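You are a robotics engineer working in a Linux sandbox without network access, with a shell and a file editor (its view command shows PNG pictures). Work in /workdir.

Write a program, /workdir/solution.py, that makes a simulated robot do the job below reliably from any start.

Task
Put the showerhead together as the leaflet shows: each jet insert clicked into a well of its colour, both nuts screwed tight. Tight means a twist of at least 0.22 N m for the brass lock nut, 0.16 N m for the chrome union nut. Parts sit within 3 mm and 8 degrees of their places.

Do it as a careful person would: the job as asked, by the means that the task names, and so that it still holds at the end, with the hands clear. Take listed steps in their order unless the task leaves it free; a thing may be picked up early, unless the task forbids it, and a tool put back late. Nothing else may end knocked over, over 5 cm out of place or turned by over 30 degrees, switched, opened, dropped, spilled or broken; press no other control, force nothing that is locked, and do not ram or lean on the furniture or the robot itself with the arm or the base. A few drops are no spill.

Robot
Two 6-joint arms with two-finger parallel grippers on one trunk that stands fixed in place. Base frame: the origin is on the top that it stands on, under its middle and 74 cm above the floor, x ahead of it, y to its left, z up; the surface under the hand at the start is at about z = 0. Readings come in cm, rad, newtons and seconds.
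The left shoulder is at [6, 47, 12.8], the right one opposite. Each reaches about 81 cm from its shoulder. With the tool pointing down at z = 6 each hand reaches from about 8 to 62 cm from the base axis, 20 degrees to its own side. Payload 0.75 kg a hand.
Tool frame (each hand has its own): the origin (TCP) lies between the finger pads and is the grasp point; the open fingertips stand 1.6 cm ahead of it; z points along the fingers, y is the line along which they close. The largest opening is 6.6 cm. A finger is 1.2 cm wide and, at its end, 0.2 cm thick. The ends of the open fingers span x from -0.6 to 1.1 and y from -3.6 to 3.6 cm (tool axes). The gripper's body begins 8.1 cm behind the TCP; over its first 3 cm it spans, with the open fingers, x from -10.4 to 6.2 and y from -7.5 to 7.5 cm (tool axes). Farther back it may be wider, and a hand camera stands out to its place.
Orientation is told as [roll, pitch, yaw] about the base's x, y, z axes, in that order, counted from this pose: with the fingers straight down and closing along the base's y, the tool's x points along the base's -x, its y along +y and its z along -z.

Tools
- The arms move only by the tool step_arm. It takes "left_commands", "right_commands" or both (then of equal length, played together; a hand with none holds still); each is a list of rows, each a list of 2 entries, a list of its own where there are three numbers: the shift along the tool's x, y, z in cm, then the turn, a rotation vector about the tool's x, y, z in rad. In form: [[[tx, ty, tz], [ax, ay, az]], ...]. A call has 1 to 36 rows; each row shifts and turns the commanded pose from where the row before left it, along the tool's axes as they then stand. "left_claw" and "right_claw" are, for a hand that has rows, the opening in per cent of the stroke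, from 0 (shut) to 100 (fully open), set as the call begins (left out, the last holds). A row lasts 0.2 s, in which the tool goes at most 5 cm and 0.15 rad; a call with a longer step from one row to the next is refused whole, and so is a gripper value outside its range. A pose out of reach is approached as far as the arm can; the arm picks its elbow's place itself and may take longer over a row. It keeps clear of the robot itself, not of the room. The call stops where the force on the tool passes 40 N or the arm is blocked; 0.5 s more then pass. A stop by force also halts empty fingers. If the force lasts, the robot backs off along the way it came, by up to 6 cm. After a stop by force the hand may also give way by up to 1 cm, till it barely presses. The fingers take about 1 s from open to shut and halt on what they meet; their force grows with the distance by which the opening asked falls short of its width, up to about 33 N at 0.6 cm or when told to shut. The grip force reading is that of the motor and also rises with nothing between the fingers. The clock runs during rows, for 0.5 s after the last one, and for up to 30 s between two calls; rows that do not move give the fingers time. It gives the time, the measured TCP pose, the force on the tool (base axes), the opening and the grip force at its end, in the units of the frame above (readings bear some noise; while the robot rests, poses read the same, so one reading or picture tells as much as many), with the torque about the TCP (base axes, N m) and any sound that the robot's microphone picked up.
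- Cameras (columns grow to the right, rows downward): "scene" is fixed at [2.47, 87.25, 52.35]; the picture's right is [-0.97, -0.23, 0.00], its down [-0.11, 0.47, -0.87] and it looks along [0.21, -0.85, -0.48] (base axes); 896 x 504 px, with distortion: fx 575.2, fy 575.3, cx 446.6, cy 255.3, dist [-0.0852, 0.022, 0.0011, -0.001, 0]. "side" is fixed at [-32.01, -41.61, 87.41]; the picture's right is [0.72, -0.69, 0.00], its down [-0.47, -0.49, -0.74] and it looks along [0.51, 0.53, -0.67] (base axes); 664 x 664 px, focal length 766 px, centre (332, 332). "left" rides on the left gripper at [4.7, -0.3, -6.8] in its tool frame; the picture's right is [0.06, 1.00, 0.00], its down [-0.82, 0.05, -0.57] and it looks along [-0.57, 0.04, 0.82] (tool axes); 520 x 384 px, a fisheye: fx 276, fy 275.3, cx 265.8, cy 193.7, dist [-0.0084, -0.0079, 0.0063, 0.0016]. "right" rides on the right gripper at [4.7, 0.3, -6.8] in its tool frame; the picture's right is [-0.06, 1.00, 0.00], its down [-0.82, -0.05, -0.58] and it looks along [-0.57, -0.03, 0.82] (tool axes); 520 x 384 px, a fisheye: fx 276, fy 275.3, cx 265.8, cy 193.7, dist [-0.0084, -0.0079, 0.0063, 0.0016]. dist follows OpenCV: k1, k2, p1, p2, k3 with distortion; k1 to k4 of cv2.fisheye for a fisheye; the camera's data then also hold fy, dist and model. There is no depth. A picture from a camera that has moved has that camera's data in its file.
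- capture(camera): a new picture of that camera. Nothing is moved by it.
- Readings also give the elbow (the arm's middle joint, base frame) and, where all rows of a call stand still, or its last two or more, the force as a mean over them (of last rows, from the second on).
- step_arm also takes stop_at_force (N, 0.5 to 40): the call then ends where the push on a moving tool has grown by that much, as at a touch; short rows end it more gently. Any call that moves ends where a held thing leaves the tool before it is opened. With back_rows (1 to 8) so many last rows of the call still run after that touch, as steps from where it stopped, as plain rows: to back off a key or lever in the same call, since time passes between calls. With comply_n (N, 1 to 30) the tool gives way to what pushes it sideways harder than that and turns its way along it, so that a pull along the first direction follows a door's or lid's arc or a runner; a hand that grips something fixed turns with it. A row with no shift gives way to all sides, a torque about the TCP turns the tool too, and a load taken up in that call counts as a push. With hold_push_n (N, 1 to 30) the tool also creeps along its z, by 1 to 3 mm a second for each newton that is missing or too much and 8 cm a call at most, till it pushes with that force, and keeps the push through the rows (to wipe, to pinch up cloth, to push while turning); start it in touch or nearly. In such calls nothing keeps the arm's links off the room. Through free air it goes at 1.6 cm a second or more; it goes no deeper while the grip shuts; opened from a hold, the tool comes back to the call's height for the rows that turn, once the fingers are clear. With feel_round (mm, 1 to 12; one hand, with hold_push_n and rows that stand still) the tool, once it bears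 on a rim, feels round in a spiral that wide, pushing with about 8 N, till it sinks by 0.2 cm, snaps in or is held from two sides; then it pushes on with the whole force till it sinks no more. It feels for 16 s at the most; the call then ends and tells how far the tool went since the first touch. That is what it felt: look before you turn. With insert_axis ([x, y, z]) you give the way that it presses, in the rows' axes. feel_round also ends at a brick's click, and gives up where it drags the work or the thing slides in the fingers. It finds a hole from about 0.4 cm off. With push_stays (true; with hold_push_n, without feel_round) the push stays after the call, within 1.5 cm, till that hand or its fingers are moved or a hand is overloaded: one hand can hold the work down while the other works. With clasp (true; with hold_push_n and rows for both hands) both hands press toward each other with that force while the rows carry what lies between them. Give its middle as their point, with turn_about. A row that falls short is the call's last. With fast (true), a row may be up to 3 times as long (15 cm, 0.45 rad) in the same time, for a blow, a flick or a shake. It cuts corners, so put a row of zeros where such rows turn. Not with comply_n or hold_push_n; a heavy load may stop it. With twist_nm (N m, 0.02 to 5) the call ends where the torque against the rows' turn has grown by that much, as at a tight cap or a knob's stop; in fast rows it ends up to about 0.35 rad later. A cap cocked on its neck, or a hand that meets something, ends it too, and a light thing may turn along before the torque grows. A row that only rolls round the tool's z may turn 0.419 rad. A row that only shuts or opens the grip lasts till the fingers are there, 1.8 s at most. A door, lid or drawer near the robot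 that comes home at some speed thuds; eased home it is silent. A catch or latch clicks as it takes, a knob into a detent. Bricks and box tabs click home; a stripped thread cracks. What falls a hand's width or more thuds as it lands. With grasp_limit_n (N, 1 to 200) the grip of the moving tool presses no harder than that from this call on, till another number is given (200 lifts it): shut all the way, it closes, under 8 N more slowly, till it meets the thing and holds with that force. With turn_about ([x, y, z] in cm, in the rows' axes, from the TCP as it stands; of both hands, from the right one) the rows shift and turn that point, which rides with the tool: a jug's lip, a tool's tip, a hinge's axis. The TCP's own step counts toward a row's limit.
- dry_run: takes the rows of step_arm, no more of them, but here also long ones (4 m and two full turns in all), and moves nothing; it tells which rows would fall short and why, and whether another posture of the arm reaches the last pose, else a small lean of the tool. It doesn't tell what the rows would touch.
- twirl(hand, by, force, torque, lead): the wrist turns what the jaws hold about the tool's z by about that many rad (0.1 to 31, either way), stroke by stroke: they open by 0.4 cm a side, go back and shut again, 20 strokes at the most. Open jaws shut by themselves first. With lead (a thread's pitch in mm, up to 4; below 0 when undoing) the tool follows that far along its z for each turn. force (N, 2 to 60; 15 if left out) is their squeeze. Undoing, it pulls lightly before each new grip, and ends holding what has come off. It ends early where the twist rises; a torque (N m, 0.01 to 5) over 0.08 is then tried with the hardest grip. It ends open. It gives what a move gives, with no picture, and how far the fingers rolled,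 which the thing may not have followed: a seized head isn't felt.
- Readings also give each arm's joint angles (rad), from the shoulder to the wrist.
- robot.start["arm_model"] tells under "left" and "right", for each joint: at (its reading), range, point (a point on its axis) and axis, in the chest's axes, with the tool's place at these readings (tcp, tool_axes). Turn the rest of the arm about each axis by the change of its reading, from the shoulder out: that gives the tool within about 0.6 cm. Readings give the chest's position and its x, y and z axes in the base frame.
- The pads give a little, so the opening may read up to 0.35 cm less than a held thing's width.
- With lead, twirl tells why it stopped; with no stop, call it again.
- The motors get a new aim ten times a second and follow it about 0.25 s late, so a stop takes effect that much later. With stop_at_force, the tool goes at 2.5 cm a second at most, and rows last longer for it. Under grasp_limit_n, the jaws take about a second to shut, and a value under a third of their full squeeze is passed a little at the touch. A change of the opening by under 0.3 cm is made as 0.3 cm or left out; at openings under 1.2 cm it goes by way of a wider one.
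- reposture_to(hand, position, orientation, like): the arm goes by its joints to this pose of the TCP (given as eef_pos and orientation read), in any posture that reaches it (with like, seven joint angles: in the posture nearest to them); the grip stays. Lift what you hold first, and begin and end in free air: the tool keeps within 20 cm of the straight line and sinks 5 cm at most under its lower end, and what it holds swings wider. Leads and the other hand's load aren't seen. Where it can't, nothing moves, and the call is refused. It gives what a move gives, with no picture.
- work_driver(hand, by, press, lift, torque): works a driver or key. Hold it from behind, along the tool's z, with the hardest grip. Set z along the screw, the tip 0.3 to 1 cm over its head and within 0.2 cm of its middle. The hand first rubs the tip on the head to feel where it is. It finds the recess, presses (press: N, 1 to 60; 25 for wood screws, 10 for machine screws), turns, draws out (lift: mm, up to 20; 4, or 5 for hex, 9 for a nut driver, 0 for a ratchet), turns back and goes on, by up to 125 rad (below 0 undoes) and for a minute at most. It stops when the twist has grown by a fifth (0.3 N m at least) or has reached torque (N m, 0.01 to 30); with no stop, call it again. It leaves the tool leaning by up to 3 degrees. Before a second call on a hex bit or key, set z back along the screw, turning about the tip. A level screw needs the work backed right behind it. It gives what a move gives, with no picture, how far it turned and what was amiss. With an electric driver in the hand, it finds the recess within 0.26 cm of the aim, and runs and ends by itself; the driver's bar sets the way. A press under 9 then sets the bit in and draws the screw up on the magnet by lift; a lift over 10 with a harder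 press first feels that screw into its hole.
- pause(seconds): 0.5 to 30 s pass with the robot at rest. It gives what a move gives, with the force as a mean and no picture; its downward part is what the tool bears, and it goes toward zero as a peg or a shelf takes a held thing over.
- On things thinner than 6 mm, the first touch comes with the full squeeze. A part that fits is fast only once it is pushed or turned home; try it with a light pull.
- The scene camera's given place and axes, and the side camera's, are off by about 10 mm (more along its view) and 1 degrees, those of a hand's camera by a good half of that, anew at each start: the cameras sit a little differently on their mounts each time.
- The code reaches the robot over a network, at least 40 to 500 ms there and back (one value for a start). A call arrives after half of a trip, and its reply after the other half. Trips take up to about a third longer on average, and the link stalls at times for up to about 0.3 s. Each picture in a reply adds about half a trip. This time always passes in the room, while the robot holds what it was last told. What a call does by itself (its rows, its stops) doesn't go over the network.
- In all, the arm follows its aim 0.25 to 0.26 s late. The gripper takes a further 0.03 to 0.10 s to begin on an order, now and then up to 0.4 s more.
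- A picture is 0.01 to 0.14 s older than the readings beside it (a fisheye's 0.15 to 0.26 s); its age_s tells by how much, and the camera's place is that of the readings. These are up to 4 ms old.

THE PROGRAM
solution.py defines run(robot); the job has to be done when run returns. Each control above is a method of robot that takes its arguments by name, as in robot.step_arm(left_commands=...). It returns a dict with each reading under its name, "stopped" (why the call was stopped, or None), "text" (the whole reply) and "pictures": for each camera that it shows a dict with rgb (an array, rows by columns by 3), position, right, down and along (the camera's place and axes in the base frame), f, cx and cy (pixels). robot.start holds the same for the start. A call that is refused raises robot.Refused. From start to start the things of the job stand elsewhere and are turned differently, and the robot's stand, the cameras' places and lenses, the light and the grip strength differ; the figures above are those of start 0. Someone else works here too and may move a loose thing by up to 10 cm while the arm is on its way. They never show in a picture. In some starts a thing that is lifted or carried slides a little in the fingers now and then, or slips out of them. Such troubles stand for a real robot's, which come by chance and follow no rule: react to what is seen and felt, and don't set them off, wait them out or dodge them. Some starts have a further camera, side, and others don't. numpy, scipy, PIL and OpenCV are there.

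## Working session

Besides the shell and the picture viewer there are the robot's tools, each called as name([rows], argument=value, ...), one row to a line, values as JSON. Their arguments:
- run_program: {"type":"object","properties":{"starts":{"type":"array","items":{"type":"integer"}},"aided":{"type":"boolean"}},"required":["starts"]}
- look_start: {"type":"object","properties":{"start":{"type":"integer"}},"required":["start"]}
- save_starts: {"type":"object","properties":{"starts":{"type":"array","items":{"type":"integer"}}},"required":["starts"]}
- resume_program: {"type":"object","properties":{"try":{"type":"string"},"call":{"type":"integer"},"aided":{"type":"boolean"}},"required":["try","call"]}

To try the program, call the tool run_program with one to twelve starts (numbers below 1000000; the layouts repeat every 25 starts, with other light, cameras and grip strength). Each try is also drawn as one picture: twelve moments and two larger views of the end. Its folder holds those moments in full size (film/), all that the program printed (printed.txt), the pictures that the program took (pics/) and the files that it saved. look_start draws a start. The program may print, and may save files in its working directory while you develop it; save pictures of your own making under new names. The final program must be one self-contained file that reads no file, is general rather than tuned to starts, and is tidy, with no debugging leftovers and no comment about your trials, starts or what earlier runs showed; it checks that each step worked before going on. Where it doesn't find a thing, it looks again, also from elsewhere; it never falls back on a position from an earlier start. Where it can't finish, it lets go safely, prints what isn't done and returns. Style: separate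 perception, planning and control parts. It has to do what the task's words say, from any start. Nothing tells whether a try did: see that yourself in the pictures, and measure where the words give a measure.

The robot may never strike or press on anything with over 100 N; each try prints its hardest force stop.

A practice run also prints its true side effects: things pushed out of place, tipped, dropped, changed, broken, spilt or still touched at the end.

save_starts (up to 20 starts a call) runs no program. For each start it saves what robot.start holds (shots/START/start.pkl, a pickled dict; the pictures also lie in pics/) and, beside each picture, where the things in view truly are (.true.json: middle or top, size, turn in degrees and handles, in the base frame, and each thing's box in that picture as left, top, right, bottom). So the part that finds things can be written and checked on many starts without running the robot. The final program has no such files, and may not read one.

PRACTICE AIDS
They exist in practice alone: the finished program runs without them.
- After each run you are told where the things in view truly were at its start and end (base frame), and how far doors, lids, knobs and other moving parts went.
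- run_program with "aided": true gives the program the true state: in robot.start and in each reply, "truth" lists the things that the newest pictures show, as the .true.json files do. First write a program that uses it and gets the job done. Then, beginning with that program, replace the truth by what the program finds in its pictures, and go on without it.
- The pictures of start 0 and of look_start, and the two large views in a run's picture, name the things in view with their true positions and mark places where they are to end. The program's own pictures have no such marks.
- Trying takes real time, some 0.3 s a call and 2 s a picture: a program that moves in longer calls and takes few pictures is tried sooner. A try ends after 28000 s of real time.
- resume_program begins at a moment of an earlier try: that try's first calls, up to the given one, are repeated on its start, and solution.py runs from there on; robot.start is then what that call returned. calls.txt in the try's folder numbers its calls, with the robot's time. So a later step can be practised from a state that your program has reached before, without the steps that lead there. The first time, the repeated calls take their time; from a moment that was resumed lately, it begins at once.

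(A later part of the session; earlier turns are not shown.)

run_program(starts=[300,301,302,303,304,305,306,307,308,309,310,311])

```text
start 300: the program ran to its end; ended at 1659 s after 773 calls; force stops 0; side effects: none; picture: runs/038_start300/film.png
truly, at the start (base frame, cm): spreader disc middle [34.0, 32.5, 1.8], turned -90.0 degrees; back shell middle [34.2, -11.5, 3.3], turned -90.0 degrees; rubber washer middle [36.5, 22.5, 2.1], turned -90.0 degrees; red strainer middle [16.5, 28.4, 1.6], turned 33.0 degrees; brass swivel middle [16.9, 23.8, 3.1], turned 108.0 degrees; orange jet insert middle [7.9, 1.3, 1.0], turned 72.0 degrees; green jet insert middle [17.1, 16.2, 1.9], turned -18.0 degrees; orange jet insert middle [16.2, -8.7, 1.9], turned -176.0 degrees; green jet insert middle [21.9, -19.2, 1.9], turned -28.0 degrees; orange jet insert middle [19.0, -14.8, 1.9], turned -90.0 degrees; green jet insert middle [15.8, 10.8, 1.9], turned -116.0 degrees; brass lock nut middle [19.5, 35.9, 2.2], turned -145.0 degrees; chrome union nut middle [30.5, 44.8, 1.6], turned 92.0 degrees; orange t-shirt middle [30.6, 61.8, 3.2], its own corners (two of the hem, then the upper outer ends) [[31.0, 53.9, 0.1], [30.2, 61.1, 0.1], [40.4, 66.7, 0.1], [22.9, 56.3, 0.1]], the middle of its top edge [32.9, 70.2, 0.5], 20% lying open; showerhead leaflet middle [54.7, 12.5, 13.3], turned -94.0 degrees; face plate middle [28.1, 10.0, 4.6], turned -90.0 degrees
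truly, at the end (base frame, cm): spreader disc middle [29.0, 9.9, 4.2], turned -122.0 degrees; back shell middle [29.1, 9.9, 4.4], turned -49.0 degrees; rubber washer middle [29.1, 9.9, 6.9], turned -114.0 degrees; red strainer middle [29.1, 9.9, 10.0], turned 46.0 degrees; brass swivel middle [29.1, 9.9, 11.8], turned 111.0 degrees; orange jet insert middle [31.2, 6.2, 2.4], turned 104.0 degrees; green jet insert middle [27.0, 13.7, 2.4], turned -9.0 degrees; orange jet insert middle [31.3, 13.6, 2.4], turned 142.0 degrees; green jet insert middle [26.9, 6.3, 2.4], turned -60.0 degrees; orange jet insert middle [24.8, 10.0, 2.4], turned -7.0 degrees; green jet insert middle [33.4, 9.8, 2.4], turned -42.0 degrees; brass lock nut middle [29.1, 9.9, 8.5], turned -172.0 degrees; chrome union nut middle [29.1, 9.9, 10.5], turned 5.0 degrees; orange t-shirt middle [30.6, 61.8, 3.2], its own corners (two of the hem, then the upper outer ends) [[31.0, 53.9, 0.1], [30.2, 61.1, 0.1], [40.4, 66.7, 0.1], [22.9, 56.3, 0.1]], the middle of its top edge [32.9, 70.2, 0.5], 20% lying open; face plate middle [28.0, 10.0, 4.6], turned -91.0 degrees; blue work board middle [28.0, 10.0, 1.1], turned -90.0 degrees
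The showerhead is put together.

start 301: the program ran to its end; ended at 1458 s after 753 calls; force stops 0; side effects: none; picture: runs/038_start301/film.png
truly, at the start (base frame, cm): spreader disc middle [38.6, 39.5, 1.8], turned -59.0 degrees; back shell middle [39.2, -11.5, 3.3], turned -90.0 degrees; rubber washer middle [41.5, 22.5, 2.1], turned -90.0 degrees; red strainer middle [7.7, 23.9, 0.7], turned -35.0 degrees; brass swivel middle [28.8, 46.7, 1.1], turned 8.0 degrees; orange jet insert middle [14.1, 2.9, 1.0], turned 118.0 degrees; green jet insert middle [28.0, -2.5, 1.9], turned -90.0 degrees; orange jet insert middle [18.4, -1.9, 1.4], turned -167.0 degrees; green jet insert middle [21.6, -19.2, 1.9], turned -70.0 degrees; orange jet insert middle [20.8, 14.4, 1.9], turned -24.0 degrees; green jet insert middle [20.7, 9.6, 1.9], turned 164.0 degrees; brass lock nut middle [26.3, 35.9, 2.2], turned 174.0 degrees; chrome union nut middle [23.4, 23.5, 2.5], turned -178.0 degrees; orange t-shirt middle [35.6, 61.8, 3.2], its own corners (two of the hem, then the upper outer ends) [[36.0, 53.9, 0.1], [35.2, 61.1, 0.1], [45.4, 66.7, 0.1], [27.9, 56.3, 0.1]], the middle of its top edge [37.9, 70.2, 0.5], 20% lying open; face plate middle [33.1, 10.0, 4.6], turned -90.0 degrees; blue work board middle [33.0, 10.0, 1.1], turned -90.0 degrees
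truly, at the end (base frame, cm): spreader disc middle [34.0, 10.1, 4.2], turned -99.0 degrees; back shell middle [34.0, 10.0, 4.4], turned -96.0 degrees; rubber washer middle [34.0, 10.1, 6.9], turned -109.0 degrees; red strainer middle [34.0, 10.0, 10.0], turned -5.0 degrees; brass swivel middle [34.0, 10.0, 11.8], turned -67.0 degrees; orange jet insert middle [36.1, 6.3, 2.4], turned 137.0 degrees; green jet insert middle [38.3, 10.0, 2.4], turned -24.0 degrees; orange jet insert middle [36.2, 13.7, 2.4], turned 97.0 degrees; green jet insert middle [31.8, 6.3, 2.4], turned -111.0 degrees; orange jet insert middle [29.7, 10.1, 2.4], turned 41.0 degrees; green jet insert middle [31.9, 13.8, 2.4], turned 173.0 degrees; brass lock nut middle [34.0, 10.0, 8.5], turned 95.0 degrees; chrome union nut middle [34.0, 10.0, 10.5], turned 129.0 degrees; orange t-shirt middle [35.6, 61.8, 3.2], its own corners (two of the hem, then the upper outer ends) [[36.0, 53.9, 0.1], [35.2, 61.1, 0.1], [45.4, 66.7, 0.1], [27.9, 56.3, 0.1]], the middle of its top edge [37.9, 70.2, 0.5], 20% lying open; face plate middle [32.9, 10.0, 4.6], turned -91.0 degrees; blue work board middle [33.0, 10.0, 1.1], turned -90.0 degrees
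back shell: the back shell slipped out of the fingers
brass lock nut: the brass lock nut slipped out of the fingers
The showerhead is put together.

start 302: the program ran to its end; ended at 1564 s after 795 calls; force stops 0; side effects: none; picture: runs/038_start302/film.png
truly, at the start (base frame, cm): spreader disc middle [39.0, 32.5, 1.8], turned -90.0 degrees; back shell middle [39.2, -11.5, 3.3], turned -90.0 degrees; rubber washer middle [41.5, 22.5, 2.1], turned -90.0 degrees; red strainer middle [15.4, 22.7, 0.7], turned -1.0 degrees; brass swivel middle [27.5, 30.8, 3.1], turned -2.0 degrees; orange jet insert middle [18.5, 1.1, 1.4], turned 86.0 degrees; green jet insert middle [23.0, -19.3, 1.9], turned 143.0 degrees; orange jet insert middle [17.8, 6.3, 1.2], turned -90.0 degrees; green jet insert middle [20.3, 16.3, 1.9], turned -31.0 degrees; orange jet insert middle [31.0, -22.1, 1.4], turned -151.0 degrees; green jet insert middle [28.8, -2.9, 1.9], turned 134.0 degrees; brass lock nut middle [29.2, 22.8, 2.2], turned 117.0 degrees; chrome union nut middle [22.1, 39.5, 2.5], turned -134.0 degrees; showerhead leaflet middle [60.8, 16.5, 13.3], turned -89.0 degrees; orange t-shirt middle [35.6, 61.8, 3.2], its own corners (two of the hem, then the upper outer ends) [[36.0, 53.9, 0.1], [35.2, 61.1, 0.1], [45.4, 66.7, 0.1], [27.9, 56.3, 0.1]], the middle of its top edge [37.9, 70.2, 0.5], 20% lying open; face plate middle [33.1, 10.0, 4.6], turned -90.0 degrees
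truly, at the end (base frame, cm): spreader disc middle [34.0, 10.0, 4.2], turned -119.0 degrees; back shell middle [33.9, 10.1, 4.4], turned -51.0 degrees; rubber washer middle [34.0, 10.1, 6.9], turned -108.0 degrees; red strainer middle [34.0, 10.0, 10.0], turned 9.0 degrees; brass swivel middle [34.0, 10.0, 11.8], turned -22.0 degrees; orange jet insert middle [36.2, 13.7, 2.4], turned -34.0 degrees; green jet insert middle [31.8, 6.3, 2.4], turned 102.0 degrees; orange jet insert middle [36.1, 6.3, 2.4], turned 175.0 degrees; green jet insert middle [38.3, 10.0, 2.4], turned 33.0 degrees; orange jet insert middle [29.7, 10.1, 2.4], turned -102.0 degrees; green jet insert middle [31.9, 13.8, 2.4], turned 139.0 degrees; brass lock nut middle [34.0, 10.0, 8.5], turned 104.0 degrees; chrome union nut middle [34.0, 10.0, 10.5], turned 158.0 degrees; orange t-shirt middle [35.6, 61.8, 3.2], its own corners (two of the hem, then the upper outer ends) [[36.0, 53.9, 0.1], [35.2, 61.1, 0.1], [45.4, 66.7, 0.1], [27.9, 56.3, 0.1]], the middle of its top edge [37.9, 70.2, 0.5], 20% lying open; face plate middle [32.9, 10.0, 4.6], turned -91.0 degrees; blue work board middle [33.0, 10.0, 1.1], turned -90.0 degrees
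The showerhead is put together.

start 303: the program ran to its end; ended at 1772 s after 850 calls; force stops 0; side effects: none; picture: runs/038_start303/film.png
truly, at the start (base frame, cm): spreader disc middle [37.1, 32.8, 1.8], turned 3.0 degrees; back shell middle [41.4, -10.5, 3.3], turned -91.0 degrees; rubber washer middle [41.5, 22.5, 2.1], turned -90.0 degrees; red strainer middle [20.3, 39.3, 1.6], turned -47.0 degrees; brass swivel middle [16.2, 25.7, 2.2], turned 143.0 degrees; orange jet insert middle [13.0, -4.1, 1.0], turned 107.0 degrees; green jet insert middle [28.1, -6.4, 1.9], turned -67.0 degrees; orange jet insert middle [16.8, 5.6, 1.2], turned -87.0 degrees; green jet insert middle [16.8, -18.8, 1.2], turned -87.0 degrees; orange jet insert middle [30.7, -22.1, 1.4], turned 173.0 degrees; green jet insert middle [27.7, -17.1, 1.9], turned 76.0 degrees; brass lock nut middle [24.7, 26.1, 2.2], turned 13.0 degrees; chrome union nut middle [26.5, 33.0, 2.5], turned -116.0 degrees; face plate middle [33.1, 10.0, 4.6], turned -90.0 degrees; blue work board middle [33.0, 10.0, 1.1], turned -90.0 degrees; showerhead leaflet middle [60.7, 6.2, 13.3], turned -91.0 degrees
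truly, at the end (base frame, cm): spreader disc middle [34.0, 10.0, 4.2], turned -25.0 degrees; back shell middle [33.9, 10.0, 4.4], turned -50.0 degrees; rubber washer middle [33.9, 10.0, 6.9], turned -105.0 degrees; red strainer middle [34.0, 10.0, 10.0], turned -27.0 degrees; brass swivel middle [33.9, 10.0, 11.8], turned 153.0 degrees; orange jet insert middle [36.2, 13.7, 2.4], turned 68.0 degrees; green jet insert middle [38.3, 10.0, 2.4], turned 104.0 degrees; orange jet insert middle [36.1, 6.3, 2.4], turned -139.0 degrees; green jet insert middle [31.8, 6.3, 2.4], turned 97.0 degrees; orange jet insert middle [29.7, 10.1, 2.4], turned -140.0 degrees; green jet insert middle [31.9, 13.8, 2.4], turned 101.0 degrees; brass lock nut middle [34.0, 10.0, 8.5], turned -136.0 degrees; chrome union nut middle [34.0, 10.0, 10.5], turned -127.0 degrees; orange t-shirt middle [35.6, 61.8, 3.2], its own corners (two of the hem, then the upper outer ends) [[36.0, 53.9, 0.1], [35.2, 61.1, 0.1], [45.4, 66.7, 0.1], [27.9, 56.3, 0.1]], the middle of its top edge [37.9, 70.2, 0.5], 20% lying open; face plate middle [32.9, 10.0, 4.6], turned -91.0 degrees; blue work board middle [33.0, 10.0, 1.1], turned -90.0 degrees
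green jet insert or orange jet insert: the orange jet insert slipped out of the fingers
The showerhead is put together.

start 304: the program ran to its end; ended at 1607 s after 856 calls; force stops 0; side effects: none; picture: runs/038_start304/film.png
truly, at the start (base frame, cm): spreader disc middle [39.4, 38.2, 1.8], turned -112.0 degrees; back shell middle [39.2, -11.5, 3.3], turned -90.0 degrees; rubber washer middle [41.5, 22.5, 2.1], turned -90.0 degrees; red strainer middle [26.4, 29.5, 1.6], turned -112.0 degrees; brass swivel middle [13.3, 35.8, 1.1], turned -82.0 degrees; orange jet insert middle [8.0, 4.8, 1.0], turned -172.0 degrees; green jet insert middle [30.9, -22.2, 1.3], turned -115.0 degrees; orange jet insert middle [18.3, -9.2, 1.3], turned 147.0 degrees; green jet insert middle [28.4, -12.0, 1.9], turned 89.0 degrees; orange jet insert middle [27.0, -4.3, 1.9], turned -114.0 degrees; green jet insert middle [25.3, -15.8, 1.9], turned -90.0 degrees; brass lock nut middle [20.0, 29.7, 2.2], turned -130.0 degrees; chrome union nut middle [12.7, 26.3, 1.6], turned -106.0 degrees; face plate middle [33.1, 10.0, 4.6], turned -90.0 degrees; blue work board middle [33.0, 10.0, 1.1], turned -90.0 degrees; orange t-shirt middle [35.6, 61.8, 3.2], its own corners (two of the hem, then the upper outer ends) [[36.0, 53.9, 0.1], [35.2, 61.1, 0.1], [45.4, 66.7, 0.1], [27.9, 56.3, 0.1]], the middle of its top edge [37.9, 70.2, 0.5], 20% lying open
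truly, at the end (base frame, cm): spreader disc middle [34.1, 9.8, 4.2], turned -152.0 degrees; back shell middle [34.2, 9.8, 4.4], turned -51.0 degrees; rubber washer middle [34.2, 9.8, 6.9], turned -109.0 degrees; red strainer middle [34.2, 9.8, 10.0], turned -131.0 degrees; brass swivel middle [34.1, 9.8, 11.8], turned -154.0 degrees; orange jet insert middle [36.2, 6.0, 2.4], turned 139.0 degrees; green jet insert middle [31.9, 6.2, 2.4], turned 178.0 degrees; orange jet insert middle [29.9, 10.0, 2.4], turned 164.0 degrees; green jet insert middle [38.5, 9.7, 2.4], turned -160.0 degrees; orange jet insert middle [36.4, 13.5, 2.4], turned 179.0 degrees; green jet insert middle [32.1, 13.6, 2.4], turned -69.0 degrees; brass lock nut middle [34.2, 9.8, 8.5], turned -141.0 degrees; chrome union nut middle [34.2, 9.8, 10.5], turned -92.0 degrees; orange t-shirt middle [35.6, 61.8, 3.2], its own corners (two of the hem, then the upper outer ends) [[36.0, 53.9, 0.1], [35.2, 61.1, 0.1], [45.4, 66.7, 0.1], [27.9, 56.3, 0.1]], the middle of its top edge [37.9, 70.2, 0.5], 20% lying open; face plate middle [33.1, 9.9, 4.6], turned -92.0 degrees; blue work board middle [33.0, 10.0, 1.1], turned -90.0 degrees
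The showerhead is put together.

start 305: the program ran to its end; ended at 1525 s after 801 calls; force stops 0; side effects: none; picture: runs/038_start305/film.png
truly, at the start (base frame, cm): spreader disc middle [37.9, 36.8, 1.8], turned 120.0 degrees; back shell middle [39.2, -11.5, 3.3], turned -90.0 degrees; rubber washer middle [41.5, 22.5, 2.1], turned -90.0 degrees; red strainer middle [22.0, 28.6, 1.6], turned -79.0 degrees; brass swivel middle [30.0, 20.0, 3.1], turned -149.0 degrees; orange jet insert middle [15.6, -0.7, 1.0], turned 148.0 degrees; green jet insert middle [27.7, -0.7, 1.9], turned -78.0 degrees; orange jet insert middle [25.6, -12.7, 1.9], turned -6.0 degrees; green jet insert middle [22.9, -18.7, 1.9], turned -79.0 degrees; orange jet insert middle [29.0, -7.3, 1.9], turned 97.0 degrees; green jet insert middle [27.9, -20.6, 1.9], turned -126.0 degrees; brass lock nut middle [12.4, 23.1, 1.3], turned 118.0 degrees; chrome union nut middle [22.5, 48.4, 1.6], turned 131.0 degrees; orange t-shirt middle [35.6, 61.8, 3.2], its own corners (two of the hem, then the upper outer ends) [[36.0, 53.9, 0.1], [35.2, 61.1, 0.1], [45.4, 66.7, 0.1], [27.9, 56.3, 0.1]], the middle of its top edge [37.9, 70.2, 0.5], 20% lying open; showerhead leaflet middle [58.7, 19.8, 13.3], turned -89.0 degrees; face plate middle [33.1, 10.0, 4.6], turned -90.0 degrees
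truly, at the end (base frame, cm): spreader disc middle [34.2, 9.8, 4.2], turned 82.0 degrees; back shell middle [34.2, 9.8, 4.4], turned -51.0 degrees; rubber washer middle [34.2, 9.8, 6.9], turned -110.0 degrees; red strainer middle [34.3, 9.8, 10.0], turned -88.0 degrees; brass swivel middle [34.2, 9.9, 11.8], turned -160.0 degrees; orange jet insert middle [36.5, 13.4, 2.4], turned 106.0 degrees; green jet insert middle [38.5, 9.6, 2.4], turned -4.0 degrees; orange jet insert middle [29.9, 9.9, 2.4], turned 72.0 degrees; green jet insert middle [32.2, 13.6, 2.4], turned -59.0 degrees; orange jet insert middle [36.3, 6.0, 2.4], turned 57.0 degrees; green jet insert middle [32.0, 6.1, 2.4], turned -157.0 degrees; brass lock nut middle [34.2, 9.8, 8.5], turned 74.0 degrees; chrome union nut middle [34.2, 9.8, 10.5], turned 129.0 degrees; orange t-shirt middle [35.6, 61.8, 3.2], its own corners (two of the hem, then the upper outer ends) [[36.0, 53.9, 0.1], [35.2, 61.1, 0.1], [45.4, 66.7, 0.1], [27.9, 56.3, 0.1]], the middle of its top edge [37.9, 70.2, 0.5], 20% lying open; showerhead leaflet middle [58.7, 19.8, 13.3], turned -89.0 degrees; face plate middle [33.1, 9.8, 4.6], turned -92.0 degrees
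green jet insert: it is not where it was
The showerhead is put together.

start 306: the program ran to its end; ended at 1516 s after 809 calls; force stops 0; side effects: none; picture: runs/038_start306/film.png
truly, at the start (base frame, cm): spreader disc middle [39.0, 32.5, 1.8], turned -90.0 degrees; back shell middle [39.2, -11.5, 3.3], turned -90.0 degrees; rubber washer middle [41.5, 22.5, 2.1], turned -90.0 degrees; red strainer middle [30.0, 32.8, 1.6], turned -104.0 degrees; brass swivel middle [34.6, 47.1, 1.1], turned 1.0 degrees; orange jet insert middle [21.4, -7.6, 1.9], turned -141.0 degrees; green jet insert middle [24.6, -14.1, 1.9], turned 48.0 degrees; orange jet insert middle [11.1, 7.5, 1.0], turned 7.0 degrees; green jet insert middle [27.9, -1.0, 1.9], turned -64.0 degrees; orange jet insert middle [20.0, -14.9, 1.9], turned -69.0 degrees; green jet insert middle [21.4, 14.6, 1.9], turned 4.0 degrees; brass lock nut middle [4.1, 21.3, 1.3], turned -132.0 degrees; chrome union nut middle [22.5, 38.4, 2.5], turned 104.0 degrees; face plate middle [33.1, 10.0, 4.6], turned -90.0 degrees; blue work board middle [33.0, 10.0, 1.1], turned -90.0 degrees; orange t-shirt middle [35.6, 61.8, 3.2], its own corners (two of the hem, then the upper outer ends) [[36.0, 53.9, 0.1], [35.2, 61.1, 0.1], [45.4, 66.7, 0.1], [27.9, 56.3, 0.1]], the middle of its top edge [37.9, 70.2, 0.5], 20% lying open
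truly, at the end (base frame, cm): spreader disc middle [34.2, 9.8, 4.2], turned -121.0 degrees; back shell middle [34.2, 9.8, 4.4], turned -51.0 degrees; rubber washer middle [34.2, 9.8, 6.9], turned -110.0 degrees; red strainer middle [34.2, 9.9, 10.0], turned -133.0 degrees; brass swivel middle [34.2, 9.8, 11.8], turned -22.0 degrees; orange jet insert middle [36.4, 13.5, 2.4], turned 173.0 degrees; green jet insert middle [31.9, 6.2, 2.4], turned 7.0 degrees; orange jet insert middle [29.9, 9.9, 2.4], turned 103.0 degrees; green jet insert middle [38.5, 9.7, 2.4], turned 0.0 degrees; orange jet insert middle [36.2, 6.1, 2.4], turned -56.0 degrees; green jet insert middle [32.1, 13.6, 2.4], turned -10.0 degrees; brass lock nut middle [34.2, 9.8, 8.5], turned -163.0 degrees; chrome union nut middle [34.2, 9.8, 10.5], turned 84.0 degrees; orange t-shirt middle [35.6, 61.8, 3.2], its own corners (two of the hem, then the upper outer ends) [[36.0, 53.9, 0.1], [35.2, 61.1, 0.1], [45.4, 66.7, 0.1], [27.9, 56.3, 0.1]], the middle of its top edge [37.9, 70.2, 0.5], 20% lying open; face plate middle [33.1, 9.9, 4.6], turned -92.0 degrees; blue work board middle [33.0, 10.0, 1.1], turned -90.0 degrees
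green jet insert: it is not where it was
green jet insert: it is not where it was
The showerhead is put together.

start 307: the program ran to its end; ended at 1546 s after 821 calls; force stops 0; side effects: none; picture: runs/038_start307/film.png
truly, at the start (base frame, cm): spreader disc middle [42.1, 40.7, 1.8], turned 6.0 degrees; back shell middle [39.2, -11.5, 3.3], turned -90.0 degrees; rubber washer middle [41.5, 22.5, 2.1], turned -90.0 degrees; red strainer middle [11.0, 20.3, 0.7], turned 66.0 degrees; brass swivel middle [13.7, 23.8, 1.1], turned -92.0 degrees; orange jet insert middle [11.9, 5.2, 1.0], turned 84.0 degrees; green jet insert middle [22.3, 11.4, 1.9], turned 80.0 degrees; orange jet insert middle [15.7, -6.8, 1.0], turned 135.0 degrees; green jet insert middle [21.4, -19.0, 1.9], turned 91.0 degrees; orange jet insert middle [16.9, -14.5, 1.2], turned -91.0 degrees; green jet insert middle [26.5, -1.7, 1.9], turned 42.0 degrees; brass lock nut middle [20.7, 45.8, 1.3], turned 141.0 degrees; chrome union nut middle [20.8, 35.4, 2.5], turned -29.0 degrees; face plate middle [33.1, 10.0, 4.6], turned -90.0 degrees; blue work board middle [33.0, 10.0, 1.1], turned -90.0 degrees; orange t-shirt middle [35.6, 61.8, 3.2], its own corners (two of the hem, then the upper outer ends) [[36.0, 53.9, 0.1], [35.2, 61.1, 0.1], [45.4, 66.7, 0.1], [27.9, 56.3, 0.1]], the middle of its top edge [37.9, 70.2, 0.5], 20% lying open
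truly, at the end (base frame, cm): spreader disc middle [33.9, 10.0, 4.2], turned -37.0 degrees; back shell middle [34.0, 10.0, 4.4], turned -50.0 degrees; rubber washer middle [34.0, 10.0, 6.9], turned -106.0 degrees; red strainer middle [34.0, 10.0, 10.0], turned 90.0 degrees; brass swivel middle [34.0, 10.0, 11.8], turned -175.0 degrees; orange jet insert middle [36.2, 13.7, 2.4], turned 47.0 degrees; green jet insert middle [38.3, 10.0, 2.4], turned 130.0 degrees; orange jet insert middle [29.7, 10.1, 2.4], turned -146.0 degrees; green jet insert middle [31.8, 6.3, 2.4], turned 48.0 degrees; orange jet insert middle [36.1, 6.3, 2.4], turned -134.0 degrees; green jet insert middle [31.9, 13.8, 2.4], turned 48.0 degrees; brass lock nut middle [34.0, 10.0, 8.5], turned 39.0 degrees; chrome union nut middle [34.0, 10.0, 10.5], turned -55.0 degrees; orange t-shirt middle [35.6, 61.8, 3.2], its own corners (two of the hem, then the upper outer ends) [[36.0, 53.9, 0.1], [35.2, 61.1, 0.1], [45.4, 66.7, 0.1], [27.9, 56.3, 0.1]], the middle of its top edge [37.9, 70.2, 0.5], 20% lying open; face plate middle [32.9, 10.0, 4.6], turned -91.0 degrees; blue work board middle [33.0, 10.0, 1.1], turned -90.0 degrees
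The showerhead is put together.

start 308: the program ran to its end; ended at 1738 s after 765 calls; force stops 0; side effects: none; picture: runs/038_start308/film.png
truly, at the start (base frame, cm): spreader disc middle [39.0, 32.5, 1.8], turned -90.0 degrees; back shell middle [39.2, -11.5, 3.3], turned -90.0 degrees; rubber washer middle [41.5, 22.5, 2.1], turned -90.0 degrees; red strainer middle [15.9, 28.3, 0.7], turned -150.0 degrees; brass swivel middle [21.0, 39.6, 3.1], turned 174.0 degrees; orange jet insert middle [14.2, -9.1, 1.0], turned -92.0 degrees; green jet insert middle [21.9, 10.0, 1.9], turned -13.0 degrees; orange jet insert middle [14.4, -2.8, 1.0], turned 92.0 degrees; green jet insert middle [28.9, -16.6, 1.9], turned 108.0 degrees; orange jet insert middle [27.9, -22.2, 1.4], turned 30.0 degrees; green jet insert middle [19.7, -19.5, 1.9], turned -112.0 degrees; brass lock nut middle [25.8, 29.5, 2.2], turned 25.0 degrees; chrome union nut middle [29.9, 35.1, 2.5], turned 180.0 degrees; orange t-shirt middle [35.6, 61.8, 3.2], its own corners (two of the hem, then the upper outer ends) [[36.0, 53.9, 0.1], [35.2, 61.1, 0.1], [45.4, 66.7, 0.1], [27.9, 56.3, 0.1]], the middle of its top edge [37.9, 70.2, 0.5], 20% lying open; face plate middle [33.1, 10.0, 4.6], turned -90.0 degrees
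truly, at the end (base frame, cm): spreader disc middle [34.0, 10.0, 4.2], turned -120.0 degrees; back shell middle [34.1, 9.9, 4.4], turned -51.0 degrees; rubber washer middle [34.1, 10.0, 6.9], turned -108.0 degrees; red strainer middle [34.1, 9.9, 10.0], turned -148.0 degrees; brass swivel middle [34.0, 10.0, 11.8], turned 142.0 degrees; orange jet insert middle [36.3, 13.7, 2.4], turned -133.0 degrees; green jet insert middle [38.4, 9.9, 2.4], turned 21.0 degrees; orange jet insert middle [29.8, 10.0, 2.4], turned 170.0 degrees; green jet insert middle [32.0, 13.7, 2.4], turned 134.0 degrees; orange jet insert middle [36.2, 6.2, 2.4], turned -2.0 degrees; green jet insert middle [31.9, 6.3, 2.4], turned -157.0 degrees; brass lock nut middle [34.1, 10.0, 8.5], turned 35.0 degrees; chrome union nut middle [34.1, 10.0, 10.5], turned 154.0 degrees; orange t-shirt middle [35.6, 61.8, 3.2], its own corners (two of the hem, then the upper outer ends) [[36.0, 53.9, 0.1], [35.2, 61.1, 0.1], [45.4, 66.7, 0.1], [27.9, 56.3, 0.1]], the middle of its top edge [37.9, 70.2, 0.5], 20% lying open; face plate middle [33.0, 10.0, 4.6], turned -91.0 degrees; blue work board middle [33.0, 10.0, 1.1], turned -90.0 degrees
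The showerhead is put together.

start 309: the program ran to its end; ended at 1452 s after 763 calls; force stops 0; side effects: none; picture: runs/038_start309/film.png
truly, at the start (base frame, cm): spreader disc middle [39.3, 34.2, 1.8], turned -15.0 degrees; back shell middle [39.2, -11.5, 3.3], turned -90.0 degrees; rubber washer middle [41.5, 22.5, 2.1], turned -90.0 degrees; red strainer middle [20.2, 39.3, 1.6], turned -139.0 degrees; brass swivel middle [27.6, 46.7, 2.2], turned 165.0 degrees; orange jet insert middle [21.9, 6.4, 1.9], turned -106.0 degrees; green jet insert middle [23.0, -22.3, 1.3], turned 75.0 degrees; orange jet insert middle [9.1, 2.9, 1.0], turned 178.0 degrees; green jet insert middle [28.6, -14.0, 1.9], turned -4.0 degrees; orange jet insert middle [26.9, -0.8, 1.9], turned 125.0 degrees; green jet insert middle [21.9, 16.9, 1.9], turned 38.0 degrees; brass lock nut middle [13.0, 29.7, 1.3], turned 21.0 degrees; chrome union nut middle [24.8, 24.4, 2.5], turned -36.0 degrees; face plate middle [33.1, 10.0, 4.6], turned -90.0 degrees; blue work board middle [33.0, 10.0, 1.1], turned -90.0 degrees; showerhead leaflet middle [62.0, 6.3, 13.3], turned -90.0 degrees
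truly, at the end (base frame, cm): spreader disc middle [34.2, 9.8, 4.2], turned -45.0 degrees; back shell middle [34.1, 9.8, 4.4], turned -50.0 degrees; rubber washer middle [34.1, 9.8, 6.9], turned -112.0 degrees; red strainer middle [34.2, 9.8, 10.0], turned -162.0 degrees; brass swivel middle [34.2, 9.8, 11.8], turned 109.0 degrees; orange jet insert middle [36.4, 13.5, 2.4], turned -157.0 degrees; green jet insert middle [31.9, 6.1, 2.4], turned 3.0 degrees; orange jet insert middle [36.2, 6.0, 2.4], turned 142.0 degrees; green jet insert middle [32.1, 13.6, 2.4], turned 39.0 degrees; orange jet insert middle [29.9, 9.9, 2.4], turned -169.0 degrees; green jet insert middle [38.5, 9.7, 2.4], turned 100.0 degrees; brass lock nut middle [34.2, 9.8, 8.5], turned 31.0 degrees; chrome union nut middle [34.2, 9.8, 10.5], turned -35.0 degrees; orange t-shirt middle [35.6, 61.8, 3.2], its own corners (two of the hem, then the upper outer ends) [[36.0, 53.9, 0.1], [35.2, 61.1, 0.1], [45.4, 66.7, 0.1], [27.9, 56.3, 0.1]], the middle of its top edge [37.9, 70.2, 0.5], 20% lying open; face plate middle [33.1, 9.8, 4.6], turned -92.0 degrees; blue work board middle [33.0, 10.0, 1.1], turned -90.0 degrees
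The showerhead is put together.

start 310: the program ran to its end; ended at 1464 s after 740 calls; force stops 0; side effects: none; picture: runs/038_start310/film.png
truly, at the start (base frame, cm): spreader disc middle [37.4, 38.0, 1.8], turned 29.0 degrees; back shell middle [39.2, -11.5, 3.3], turned -90.0 degrees; rubber washer middle [41.5, 22.5, 2.1], turned -90.0 degrees; red strainer middle [15.8, 20.3, 0.7], turned -73.0 degrees; brass swivel middle [27.8, 49.5, 2.2], turned 126.0 degrees; orange jet insert middle [15.5, -8.4, 1.0], turned -170.0 degrees; green jet insert middle [27.4, -0.4, 1.9], turned -176.0 degrees; orange jet insert middle [15.9, 4.3, 1.0], turned -137.0 degrees; green jet insert middle [24.6, -16.2, 1.9], turned 8.0 degrees; orange jet insert middle [21.1, 11.0, 1.9], turned 89.0 degrees; green jet insert middle [29.4, -17.0, 1.9], turned 160.0 degrees; brass lock nut middle [8.3, 29.2, 1.3], turned -99.0 degrees; chrome union nut middle [9.7, 21.1, 1.6], turned -125.0 degrees; orange t-shirt middle [35.6, 61.8, 3.2], its own corners (two of the hem, then the upper outer ends) [[36.0, 53.9, 0.1], [35.2, 61.1, 0.1], [45.4, 66.7, 0.1], [27.9, 56.3, 0.1]], the middle of its top edge [37.9, 70.2, 0.5], 20% lying open; face plate middle [33.1, 10.0, 4.6], turned -90.0 degrees; blue work board middle [33.0, 10.0, 1.1], turned -90.0 degrees
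truly, at the end (base frame, cm): spreader disc middle [34.2, 9.8, 4.2], turned -10.0 degrees; back shell middle [34.1, 9.8, 4.4], turned -51.0 degrees; rubber washer middle [34.1, 9.8, 6.9], turned -108.0 degrees; red strainer middle [34.2, 9.8, 10.0], turned -60.0 degrees; brass swivel middle [34.2, 9.8, 11.8], turned 152.0 degrees; orange jet insert middle [29.9, 10.0, 2.4], turned -90.0 degrees; green jet insert middle [38.5, 9.7, 2.4], turned -110.0 degrees; orange jet insert middle [36.2, 6.1, 2.4], turned -121.0 degrees; green jet insert middle [32.1, 13.6, 2.4], turned 44.0 degrees; orange jet insert middle [36.4, 13.5, 2.4], turned 35.0 degrees; green jet insert middle [31.9, 6.2, 2.4], turned 127.0 degrees; brass lock nut middle [34.2, 9.8, 8.5], turned -78.0 degrees; chrome union nut middle [34.2, 9.8, 10.5], turned 128.0 degrees; orange t-shirt middle [35.6, 61.8, 3.2], its own corners (two of the hem, then the upper outer ends) [[36.0, 53.9, 0.1], [35.2, 61.1, 0.1], [45.4, 66.7, 0.1], [27.9, 56.3, 0.1]], the middle of its top edge [37.9, 70.2, 0.5], 20% lying open; face plate middle [33.1, 9.9, 4.6], turned -92.0 degrees; blue work board middle [33.0, 10.0, 1.1], turned -90.0 degrees
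The showerhead is put together.

start 311: the program ran to its end; ended at 1515 s after 785 calls; force stops 0; side effects: none; picture: runs/038_start311/film.png
truly, at the start (base frame, cm): spreader disc middle [43.4, 39.4, 1.8], turned 95.0 degrees; back shell middle [39.2, -11.5, 3.3], turned -90.0 degrees; rubber washer middle [41.5, 22.5, 2.1], turned -90.0 degrees; red strainer middle [23.7, 41.6, 1.2], turned -35.0 degrees; brass swivel middle [28.4, 35.8, 3.1], turned -139.0 degrees; orange jet insert middle [12.6, 5.9, 1.0], turned -23.0 degrees; green jet insert middle [31.8, -1.0, 1.9], turned -100.0 degrees; orange jet insert middle [14.5, -4.5, 1.0], turned 109.0 degrees; green jet insert middle [24.2, -14.3, 1.9], turned -83.0 degrees; orange jet insert middle [23.8, -20.1, 1.9], turned -80.0 degrees; green jet insert middle [29.2, -11.3, 1.9], turned 170.0 degrees; brass lock nut middle [9.7, 24.0, 1.3], turned -177.0 degrees; chrome union nut middle [25.4, 21.5, 2.5], turned 75.0 degrees; orange t-shirt middle [35.6, 61.8, 3.2], its own corners (two of the hem, then the upper outer ends) [[36.0, 53.9, 0.1], [35.2, 61.1, 0.1], [45.4, 66.7, 0.1], [27.9, 56.3, 0.1]], the middle of its top edge [37.9, 70.2, 0.5], 20% lying open; face plate middle [33.1, 10.0, 4.6], turned -90.0 degrees; blue work board middle [33.0, 10.0, 1.1], turned -90.0 degrees
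truly, at the end (base frame, cm): spreader disc middle [34.1, 9.8, 4.2], turned 51.0 degrees; back shell middle [34.1, 9.8, 4.4], turned -51.0 degrees; rubber washer middle [34.1, 9.8, 6.9], turned -111.0 degrees; red strainer middle [34.1, 9.8, 10.0], turned -134.0 degrees; brass swivel middle [34.1, 9.8, 11.8], turned -169.0 degrees; orange jet insert middle [29.8, 10.0, 2.4], turned 56.0 degrees; green jet insert middle [38.4, 9.7, 2.4], turned -25.0 degrees; orange jet insert middle [36.4, 13.5, 2.4], turned 68.0 degrees; green jet insert middle [32.1, 13.6, 2.4], turned -68.0 degrees; orange jet insert middle [36.2, 6.1, 2.4], turned -58.0 degrees; green jet insert middle [31.9, 6.2, 2.4], turned 176.0 degrees; brass lock nut middle [34.1, 9.8, 8.5], turned -158.0 degrees; chrome union nut middle [34.1, 9.8, 10.5], turned 31.0 degrees; orange t-shirt middle [35.6, 61.8, 3.2], its own corners (two of the hem, then the upper outer ends) [[36.0, 53.9, 0.1], [35.2, 61.1, 0.1], [45.4, 66.7, 0.1], [27.9, 56.3, 0.1]], the middle of its top edge [37.9, 70.2, 0.5], 20% lying open; face plate middle [33.0, 9.9, 4.6], turned -91.0 degrees; blue work board middle [33.0, 10.0, 1.1], turned -90.0 degrees
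The showerhead is put together.
```

View /workdir/runs/038_start301/film.png

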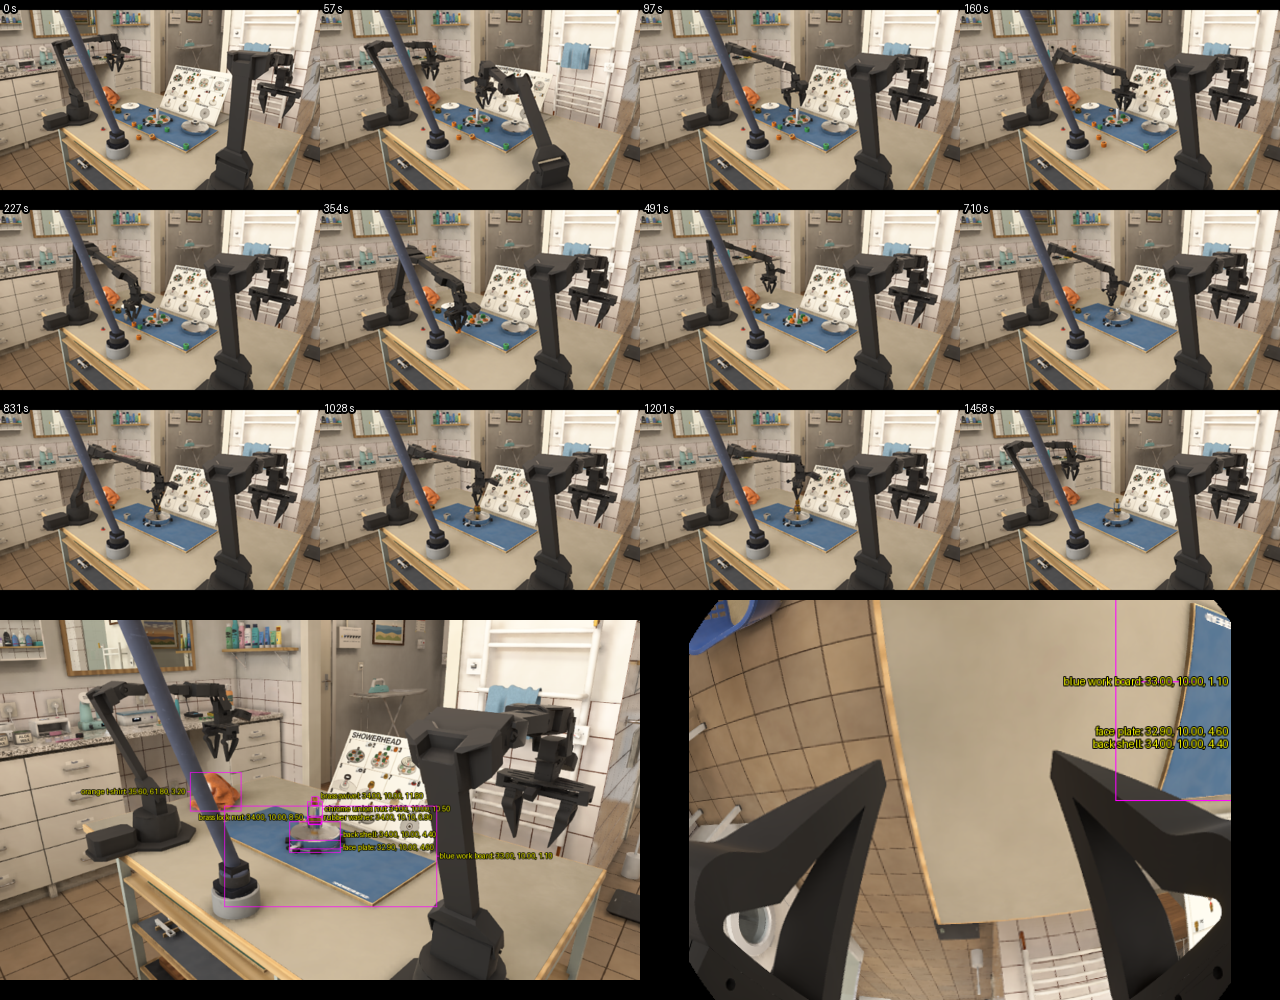

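```bash
cd /workdir && ls runs/038_start301 runs/038_start301/film && tail -45 runs/038_start301/calls.txt | cut -c1-220 && cat src/60_arm.py
```

```text
runs/038_start301:
calls.txt
film
film.png
pics
printed.txt
solution.py

runs/038_start301/film:
00_0s.png
01_57s.png
02_97s.png
03_160s.png
04_227s.png
05_354s.png
06_491s.png
07_710s.png
08_831s.png
09_1028s.png
10_1201s.png
11_1458s.png
709 1378.0 s step_arm
710 1378.1 s capture
711 1379.7 s step_arm
712 1381.1 s step_arm
713 1383.5 s step_arm
714 1387.1 s step_arm
715 1390.3 s step_arm
716 1393.5 s step_arm
717 1396.7 s step_arm
718 1398.7 s step_arm
719 1403.1 s step_arm
720 1407.5 s step_arm
721 1407.5 s capture
722 1409.2 s step_arm
723 1410.6 s step_arm
724 1413.2 s step_arm
725 1415.7 s step_arm
726 1417.3 s step_arm
727 1419.5 s step_arm
728 1419.5 s capture
729 1421.0 s step_arm
730 1422.5 s step_arm
731 1423.9 s step_arm
732 1425.3 s step_arm
733 1426.7 s step_arm
734 1429.0 s step_arm
735 1429.8 s step_arm
736 1430.6 s step_arm
737 1431.5 s step_arm
738 1432.3 s step_arm
739 1433.0 s step_arm
740 1433.8 s step_arm
741 1434.6 s step_arm
742 1435.4 s step_arm
743 1436.4 s step_arm
744 1438.0 s step_arm
745 1439.4 s step_arm
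746 1441.3 s step_arm
747 1443.0 s step_arm
748 1446.8 s step_arm
749 1446.8 s capture
750 1451.5 s step_arm
751 1451.6 s capture
752 1453.3 s step_arm
753 1458.0 s step_arm
# =============================================================================
# Control: one arm
# =============================================================================

STILL = [[0.0, 0.0, 0.0], [0.0, 0.0, 0.0]]
# Paces, as shares of the full one.
CREEP, SLOW = 0.07, 0.4


class Arm:
    """Moves a tool to true poses, making up for the joints' friction.

    Friction acts like play: a joint only follows once its command leads by a few mrad. The arm
    keeps track of how much of that play is taken up, and leads the command accordingly.
    """

    PLAY = np.array([0.003, 0.011, 0.0075, 0.003, 0.0033, 0.002])
    STIFFNESS = np.array([100.0, 530.0, 170.0, 40.0, 90.0, 30.0])
    # A greater lag than these, at rest and under load, means that the robot has set the command by itself.
    MOST_SAG, MOST_LEAD = 0.02, 0.12
    ROW_SHIFT, ROW_TURN, ROWS = 3.6, 0.115, 36

    def __init__(self, robot, side):
        self.robot, self.side = robot, side
        self.model = ArmModel(robot.start, side)
        self.bias, self.offsets, self.cast = np.zeros(6), [], None
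        self.load, self.snapped = None, False
        self.read(robot.start)
        self.aim = self.joints.copy()

    def listen(self, reply):
        self.snapped |= "snap" in reply["text"]

    def read(self, reply):
        self.listen(reply)
        axes = Rotation.from_euler("xyz", reply[self.side + "_orientation"]).as_matrix() @ FINGERS_DOWN
        joints = np.array(reply[self.side + "_joint angles"])[self.model.used]
        self.reported = frame(reply[self.side + "_eef_pos"], axes)
        exact = self.model.joints_at(nudged(self.reported, np.median(self.offsets or [np.zeros(6)], axis=0)), joints)
        self.joints = first([exact, joints])
        self.opening = reply[self.side + "_gripper_width"]
        self.force = np.array(reply.get(self.side + "_mean force", reply[self.side + "_contact_force"]))
        self.twist = -axes[:, 2] @ reply[self.side + "_torque"]

    @property
    def pose(self):
        return self.model.tool(self.joints)

    def look(self):
        """A view from the hand. Its readings lie a little off those of the moves, which are made to agree with it."""
        reply = self.robot.capture(camera=self.side)
        self.listen(reply)
        view = View(reply["pictures"][self.side], self.model, self.joints, self.opening, self.cast)
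        self.offsets.append(difference(self.model.chain(view.readings)[0], self.reported))
        self.joints, self.cast = view.readings, view.cast
        return view

    def step(self, rows, opening=None, **options):
        if opening is not None:
            options[self.side + "_claw"] = float(np.clip(100 * opening / FULL_OPENING, 0, 100))
        try:
            reply = self.robot.step_arm(**{self.side + "_commands": rows}, **options)
        except self.robot.Refused as refusal:
            raise Trouble(f"a move of the {self.side} arm was refused: {refusal}") from refusal
        self.read(reply)
        return reply

    def shut(self, force):
        self.step([STILL] * 7, 0.0, grasp_limit_n=force)

    def open(self, opening):
        self.relax()
        self.step([STILL] * 4, opening)
        self.load = None

    def rows_through(self, aims):
        """Rows that take the command through these joint aims."""
        rows, previous = [], self.model.chain(self.aim)[0]
        for aim in aims:
            pose = self.model.chain(aim)[0]
            move = inverse(previous) @ pose
            shift, turn = move[:3, 3], rotation_vector(move[:3, :3])
            parts = int(max(np.linalg.norm(shift) / 4.9, np.linalg.norm(turn) / 0.148)) + 1
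            for k in range(parts):
                rows.append([(rotation(-turn * k / parts) @ shift / parts).tolist(), (turn / parts).tolist()])
            previous = pose
        return rows

    def command(self, aims, opening=None, rest=0, **options):
        """Takes the command through joint aims; tells whether the arm went along to the end."""
        rows = self.rows_through(aims) + [STILL] * rest
        for part in np.array_split(np.arange(len(rows)), -(-len(rows) // self.ROWS)):
            reply = self.step([rows[i] for i in part], opening, **options)
            if reply["stopped"] or "out of reach" in reply["text"]:
                self.start_afresh()
                return False
            opening = None
        self.aim = aims[-1]
        if np.abs(self.aim - self.joints).max() > self.MOST_LEAD:
            self.start_afresh()
            return False
        return True

    def start_afresh(self):
        """After the robot has set the command by itself, takes it to lie where the tool is."""
        self.aim = self.joints.copy()

    def follow(self, path, opening=None, rest=0, **options):
        """Goes through joint readings, one a row; tells whether it got to the end unstopped."""
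        direction, previous, turning_point, aims = np.zeros(6), self.joints, self.joints, [self.aim]
        for joints in path:
            moves = np.abs(joints - previous) > 0.0006
            turning_point = np.where(moves & (np.sign(joints - previous) != direction), previous, turning_point)
            direction = np.where(moves, np.sign(joints - previous), direction)
            previous = np.where(moves, joints, previous)
            aims.append(np.where(direction != 0, joints + self.bias + self.PLAY * direction, self.aim))
        aims[0] = (aims[0] + aims[1]) / 2
        if not self.command(aims, opening, rest, **options):
            return False
        if np.linalg.norm(self.force) < 4.5:
            lead = self.aim - self.joints
            trust = np.clip((self.joints - turning_point) * direction / 0.015, 0.0, 1.0) * np.where(
                np.abs(self.joints - turning_point) < 0.04, 0.5, 1.0)
            self.bias = np.clip(self.bias + trust * (lead - self.PLAY * direction - self.bias),
                                lead - 1.15 * self.PLAY, lead + 1.15 * self.PLAY)
        if np.abs(self.bias).max() > self.MOST_SAG:
            self.aim, self.bias = self.aim - self.bias, np.zeros(6)
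        return True

    def push(self, force):
        """Leads the command so that the tool's push comes nearer to straight down with this force."""
        jacobian = self.model.jacobian(self.joints, apply(self.pose, FINGERTIP))[:3] / 100
        step = jacobian.T @ (self.force - force * UP) / self.STIFFNESS * [0, 1, 1, 0, 1, 0]
        return self.command([self.aim + share * step for share in (0.3, 0.6, 0.85, 1.0)], rest=3)

    def relax(self):
        """Takes back the command's lead, so that the tool no longer presses on anything."""
        slack = np.clip(self.aim, *(self.joints + self.bias + side * self.PLAY for side in (-1, 1)))
        if np.abs(slack - self.aim).max() > 0.002:
            self.command([(self.aim + slack) / 2, slack])

    def path(self, postures, pace):
        """Joint readings, one a row, that sweep through the postures and slow down at each."""
        path, joints = [], self.joints
        for posture in postures:
            if posture is not postures[-1] and np.abs(posture - joints).max() < 0.01:
                continue
            knots, joints = np.array([joints] + sweep(self.model, joints, posture)), posture
            poses = [self.model.tool(knot) for knot in knots]
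            steps = np.array([difference(*pair) for pair in zip(poses[1:], poses)])
            rows = np.maximum(np.linalg.norm(steps[:, :3], axis=1) / self.ROW_SHIFT,
                              np.linalg.norm(steps[:, 3:], axis=1) / self.ROW_TURN) / pace
            lengths = np.r_[0.0, np.cumsum(rows + 1e-6)]
            speeds = np.r_[np.ones(int(lengths[-1]) + 1), 0.4, 0.1]
            marks = np.cumsum(speeds) / speeds.sum() * lengths[-1]
            path += list(np.array([np.interp(marks, lengths, column) for column in knots.T]).T)
        return path

    def travel(self, postures, pace=1.0, **options):
        return self.follow(self.path(postures, pace), **options)

    def move(self, pose, pace=1.0, **options):
        """Goes straight to a tool pose nearby; tells whether it got there unstopped."""
        posture = self.model.readings_for(pose, self.joints, slack=True)
        return posture is not None and self.travel([posture], pace, **options)

    def settle(self, goal, point=FINGERTIP, tolerance=(0.06, 0.15)):
        """Brings a point of the tool to goal, to within a level and an upright tolerance; gives what is missing."""
        for attempt in range(8):
            here = apply(self.pose, point)
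            miss = goal - here
            if attempt == 7 or (np.hypot(*miss[:2]) < tolerance[0] and abs(miss[2]) < tolerance[1]):
                return miss
            outward = heading(bearing(here - self.model.shoulder))
            axes = np.array([cross(UP, outward), UP, outward])
            errors, jacobian = axes @ miss, axes @ self.model.jacobian(self.joints, here)[:3]
            wanted = np.abs(errors) > [0.55 * tolerance[0], 0.8 * tolerance[1], 0.55 * tolerance[0]]
            wanted[2] |= wanted[1]
            joints = np.array([0, 1, 4 if abs(errors[2]) < 0.3 else 2])[wanted]
            step = np.zeros(6)
            step[joints] = np.linalg.solve(jacobian[wanted][:, joints], errors[wanted])
            self.follow([self.joints + share * step for share in (0.4, 0.75, 1.0)])

    def twist_to(self, pose, sway):
        """Goes to a tool pose nearby while the wrist turns to and fro once; tells whether it got there unstopped."""
        posture = self.model.readings_for(pose, self.joints, slack=True)
        if posture is None:
            return False
        path = np.linspace(self.joints, posture, 17)[1:]
        path[:, 5] += np.interp(np.arange(1, 17), [0, 4, 12, 16], [0.0, sway, -sway, 0.0])
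        return self.follow(path, rest=2)

    def lower(self, tool, heights, firmness=4.5, sway=0.0):
        """Goes down by way of these heights over a tool pose, until the tool bears on something."""
        free = np.clip(self.force[2], 0.0, 3.0)
        for pose in (shifted(tool, height * UP) for height in heights):
            arrived = self.twist_to(pose, sway) if sway else self.move(pose, CREEP, rest=2)
            if not arrived or self.force[2] > free + firmness:
                break
```

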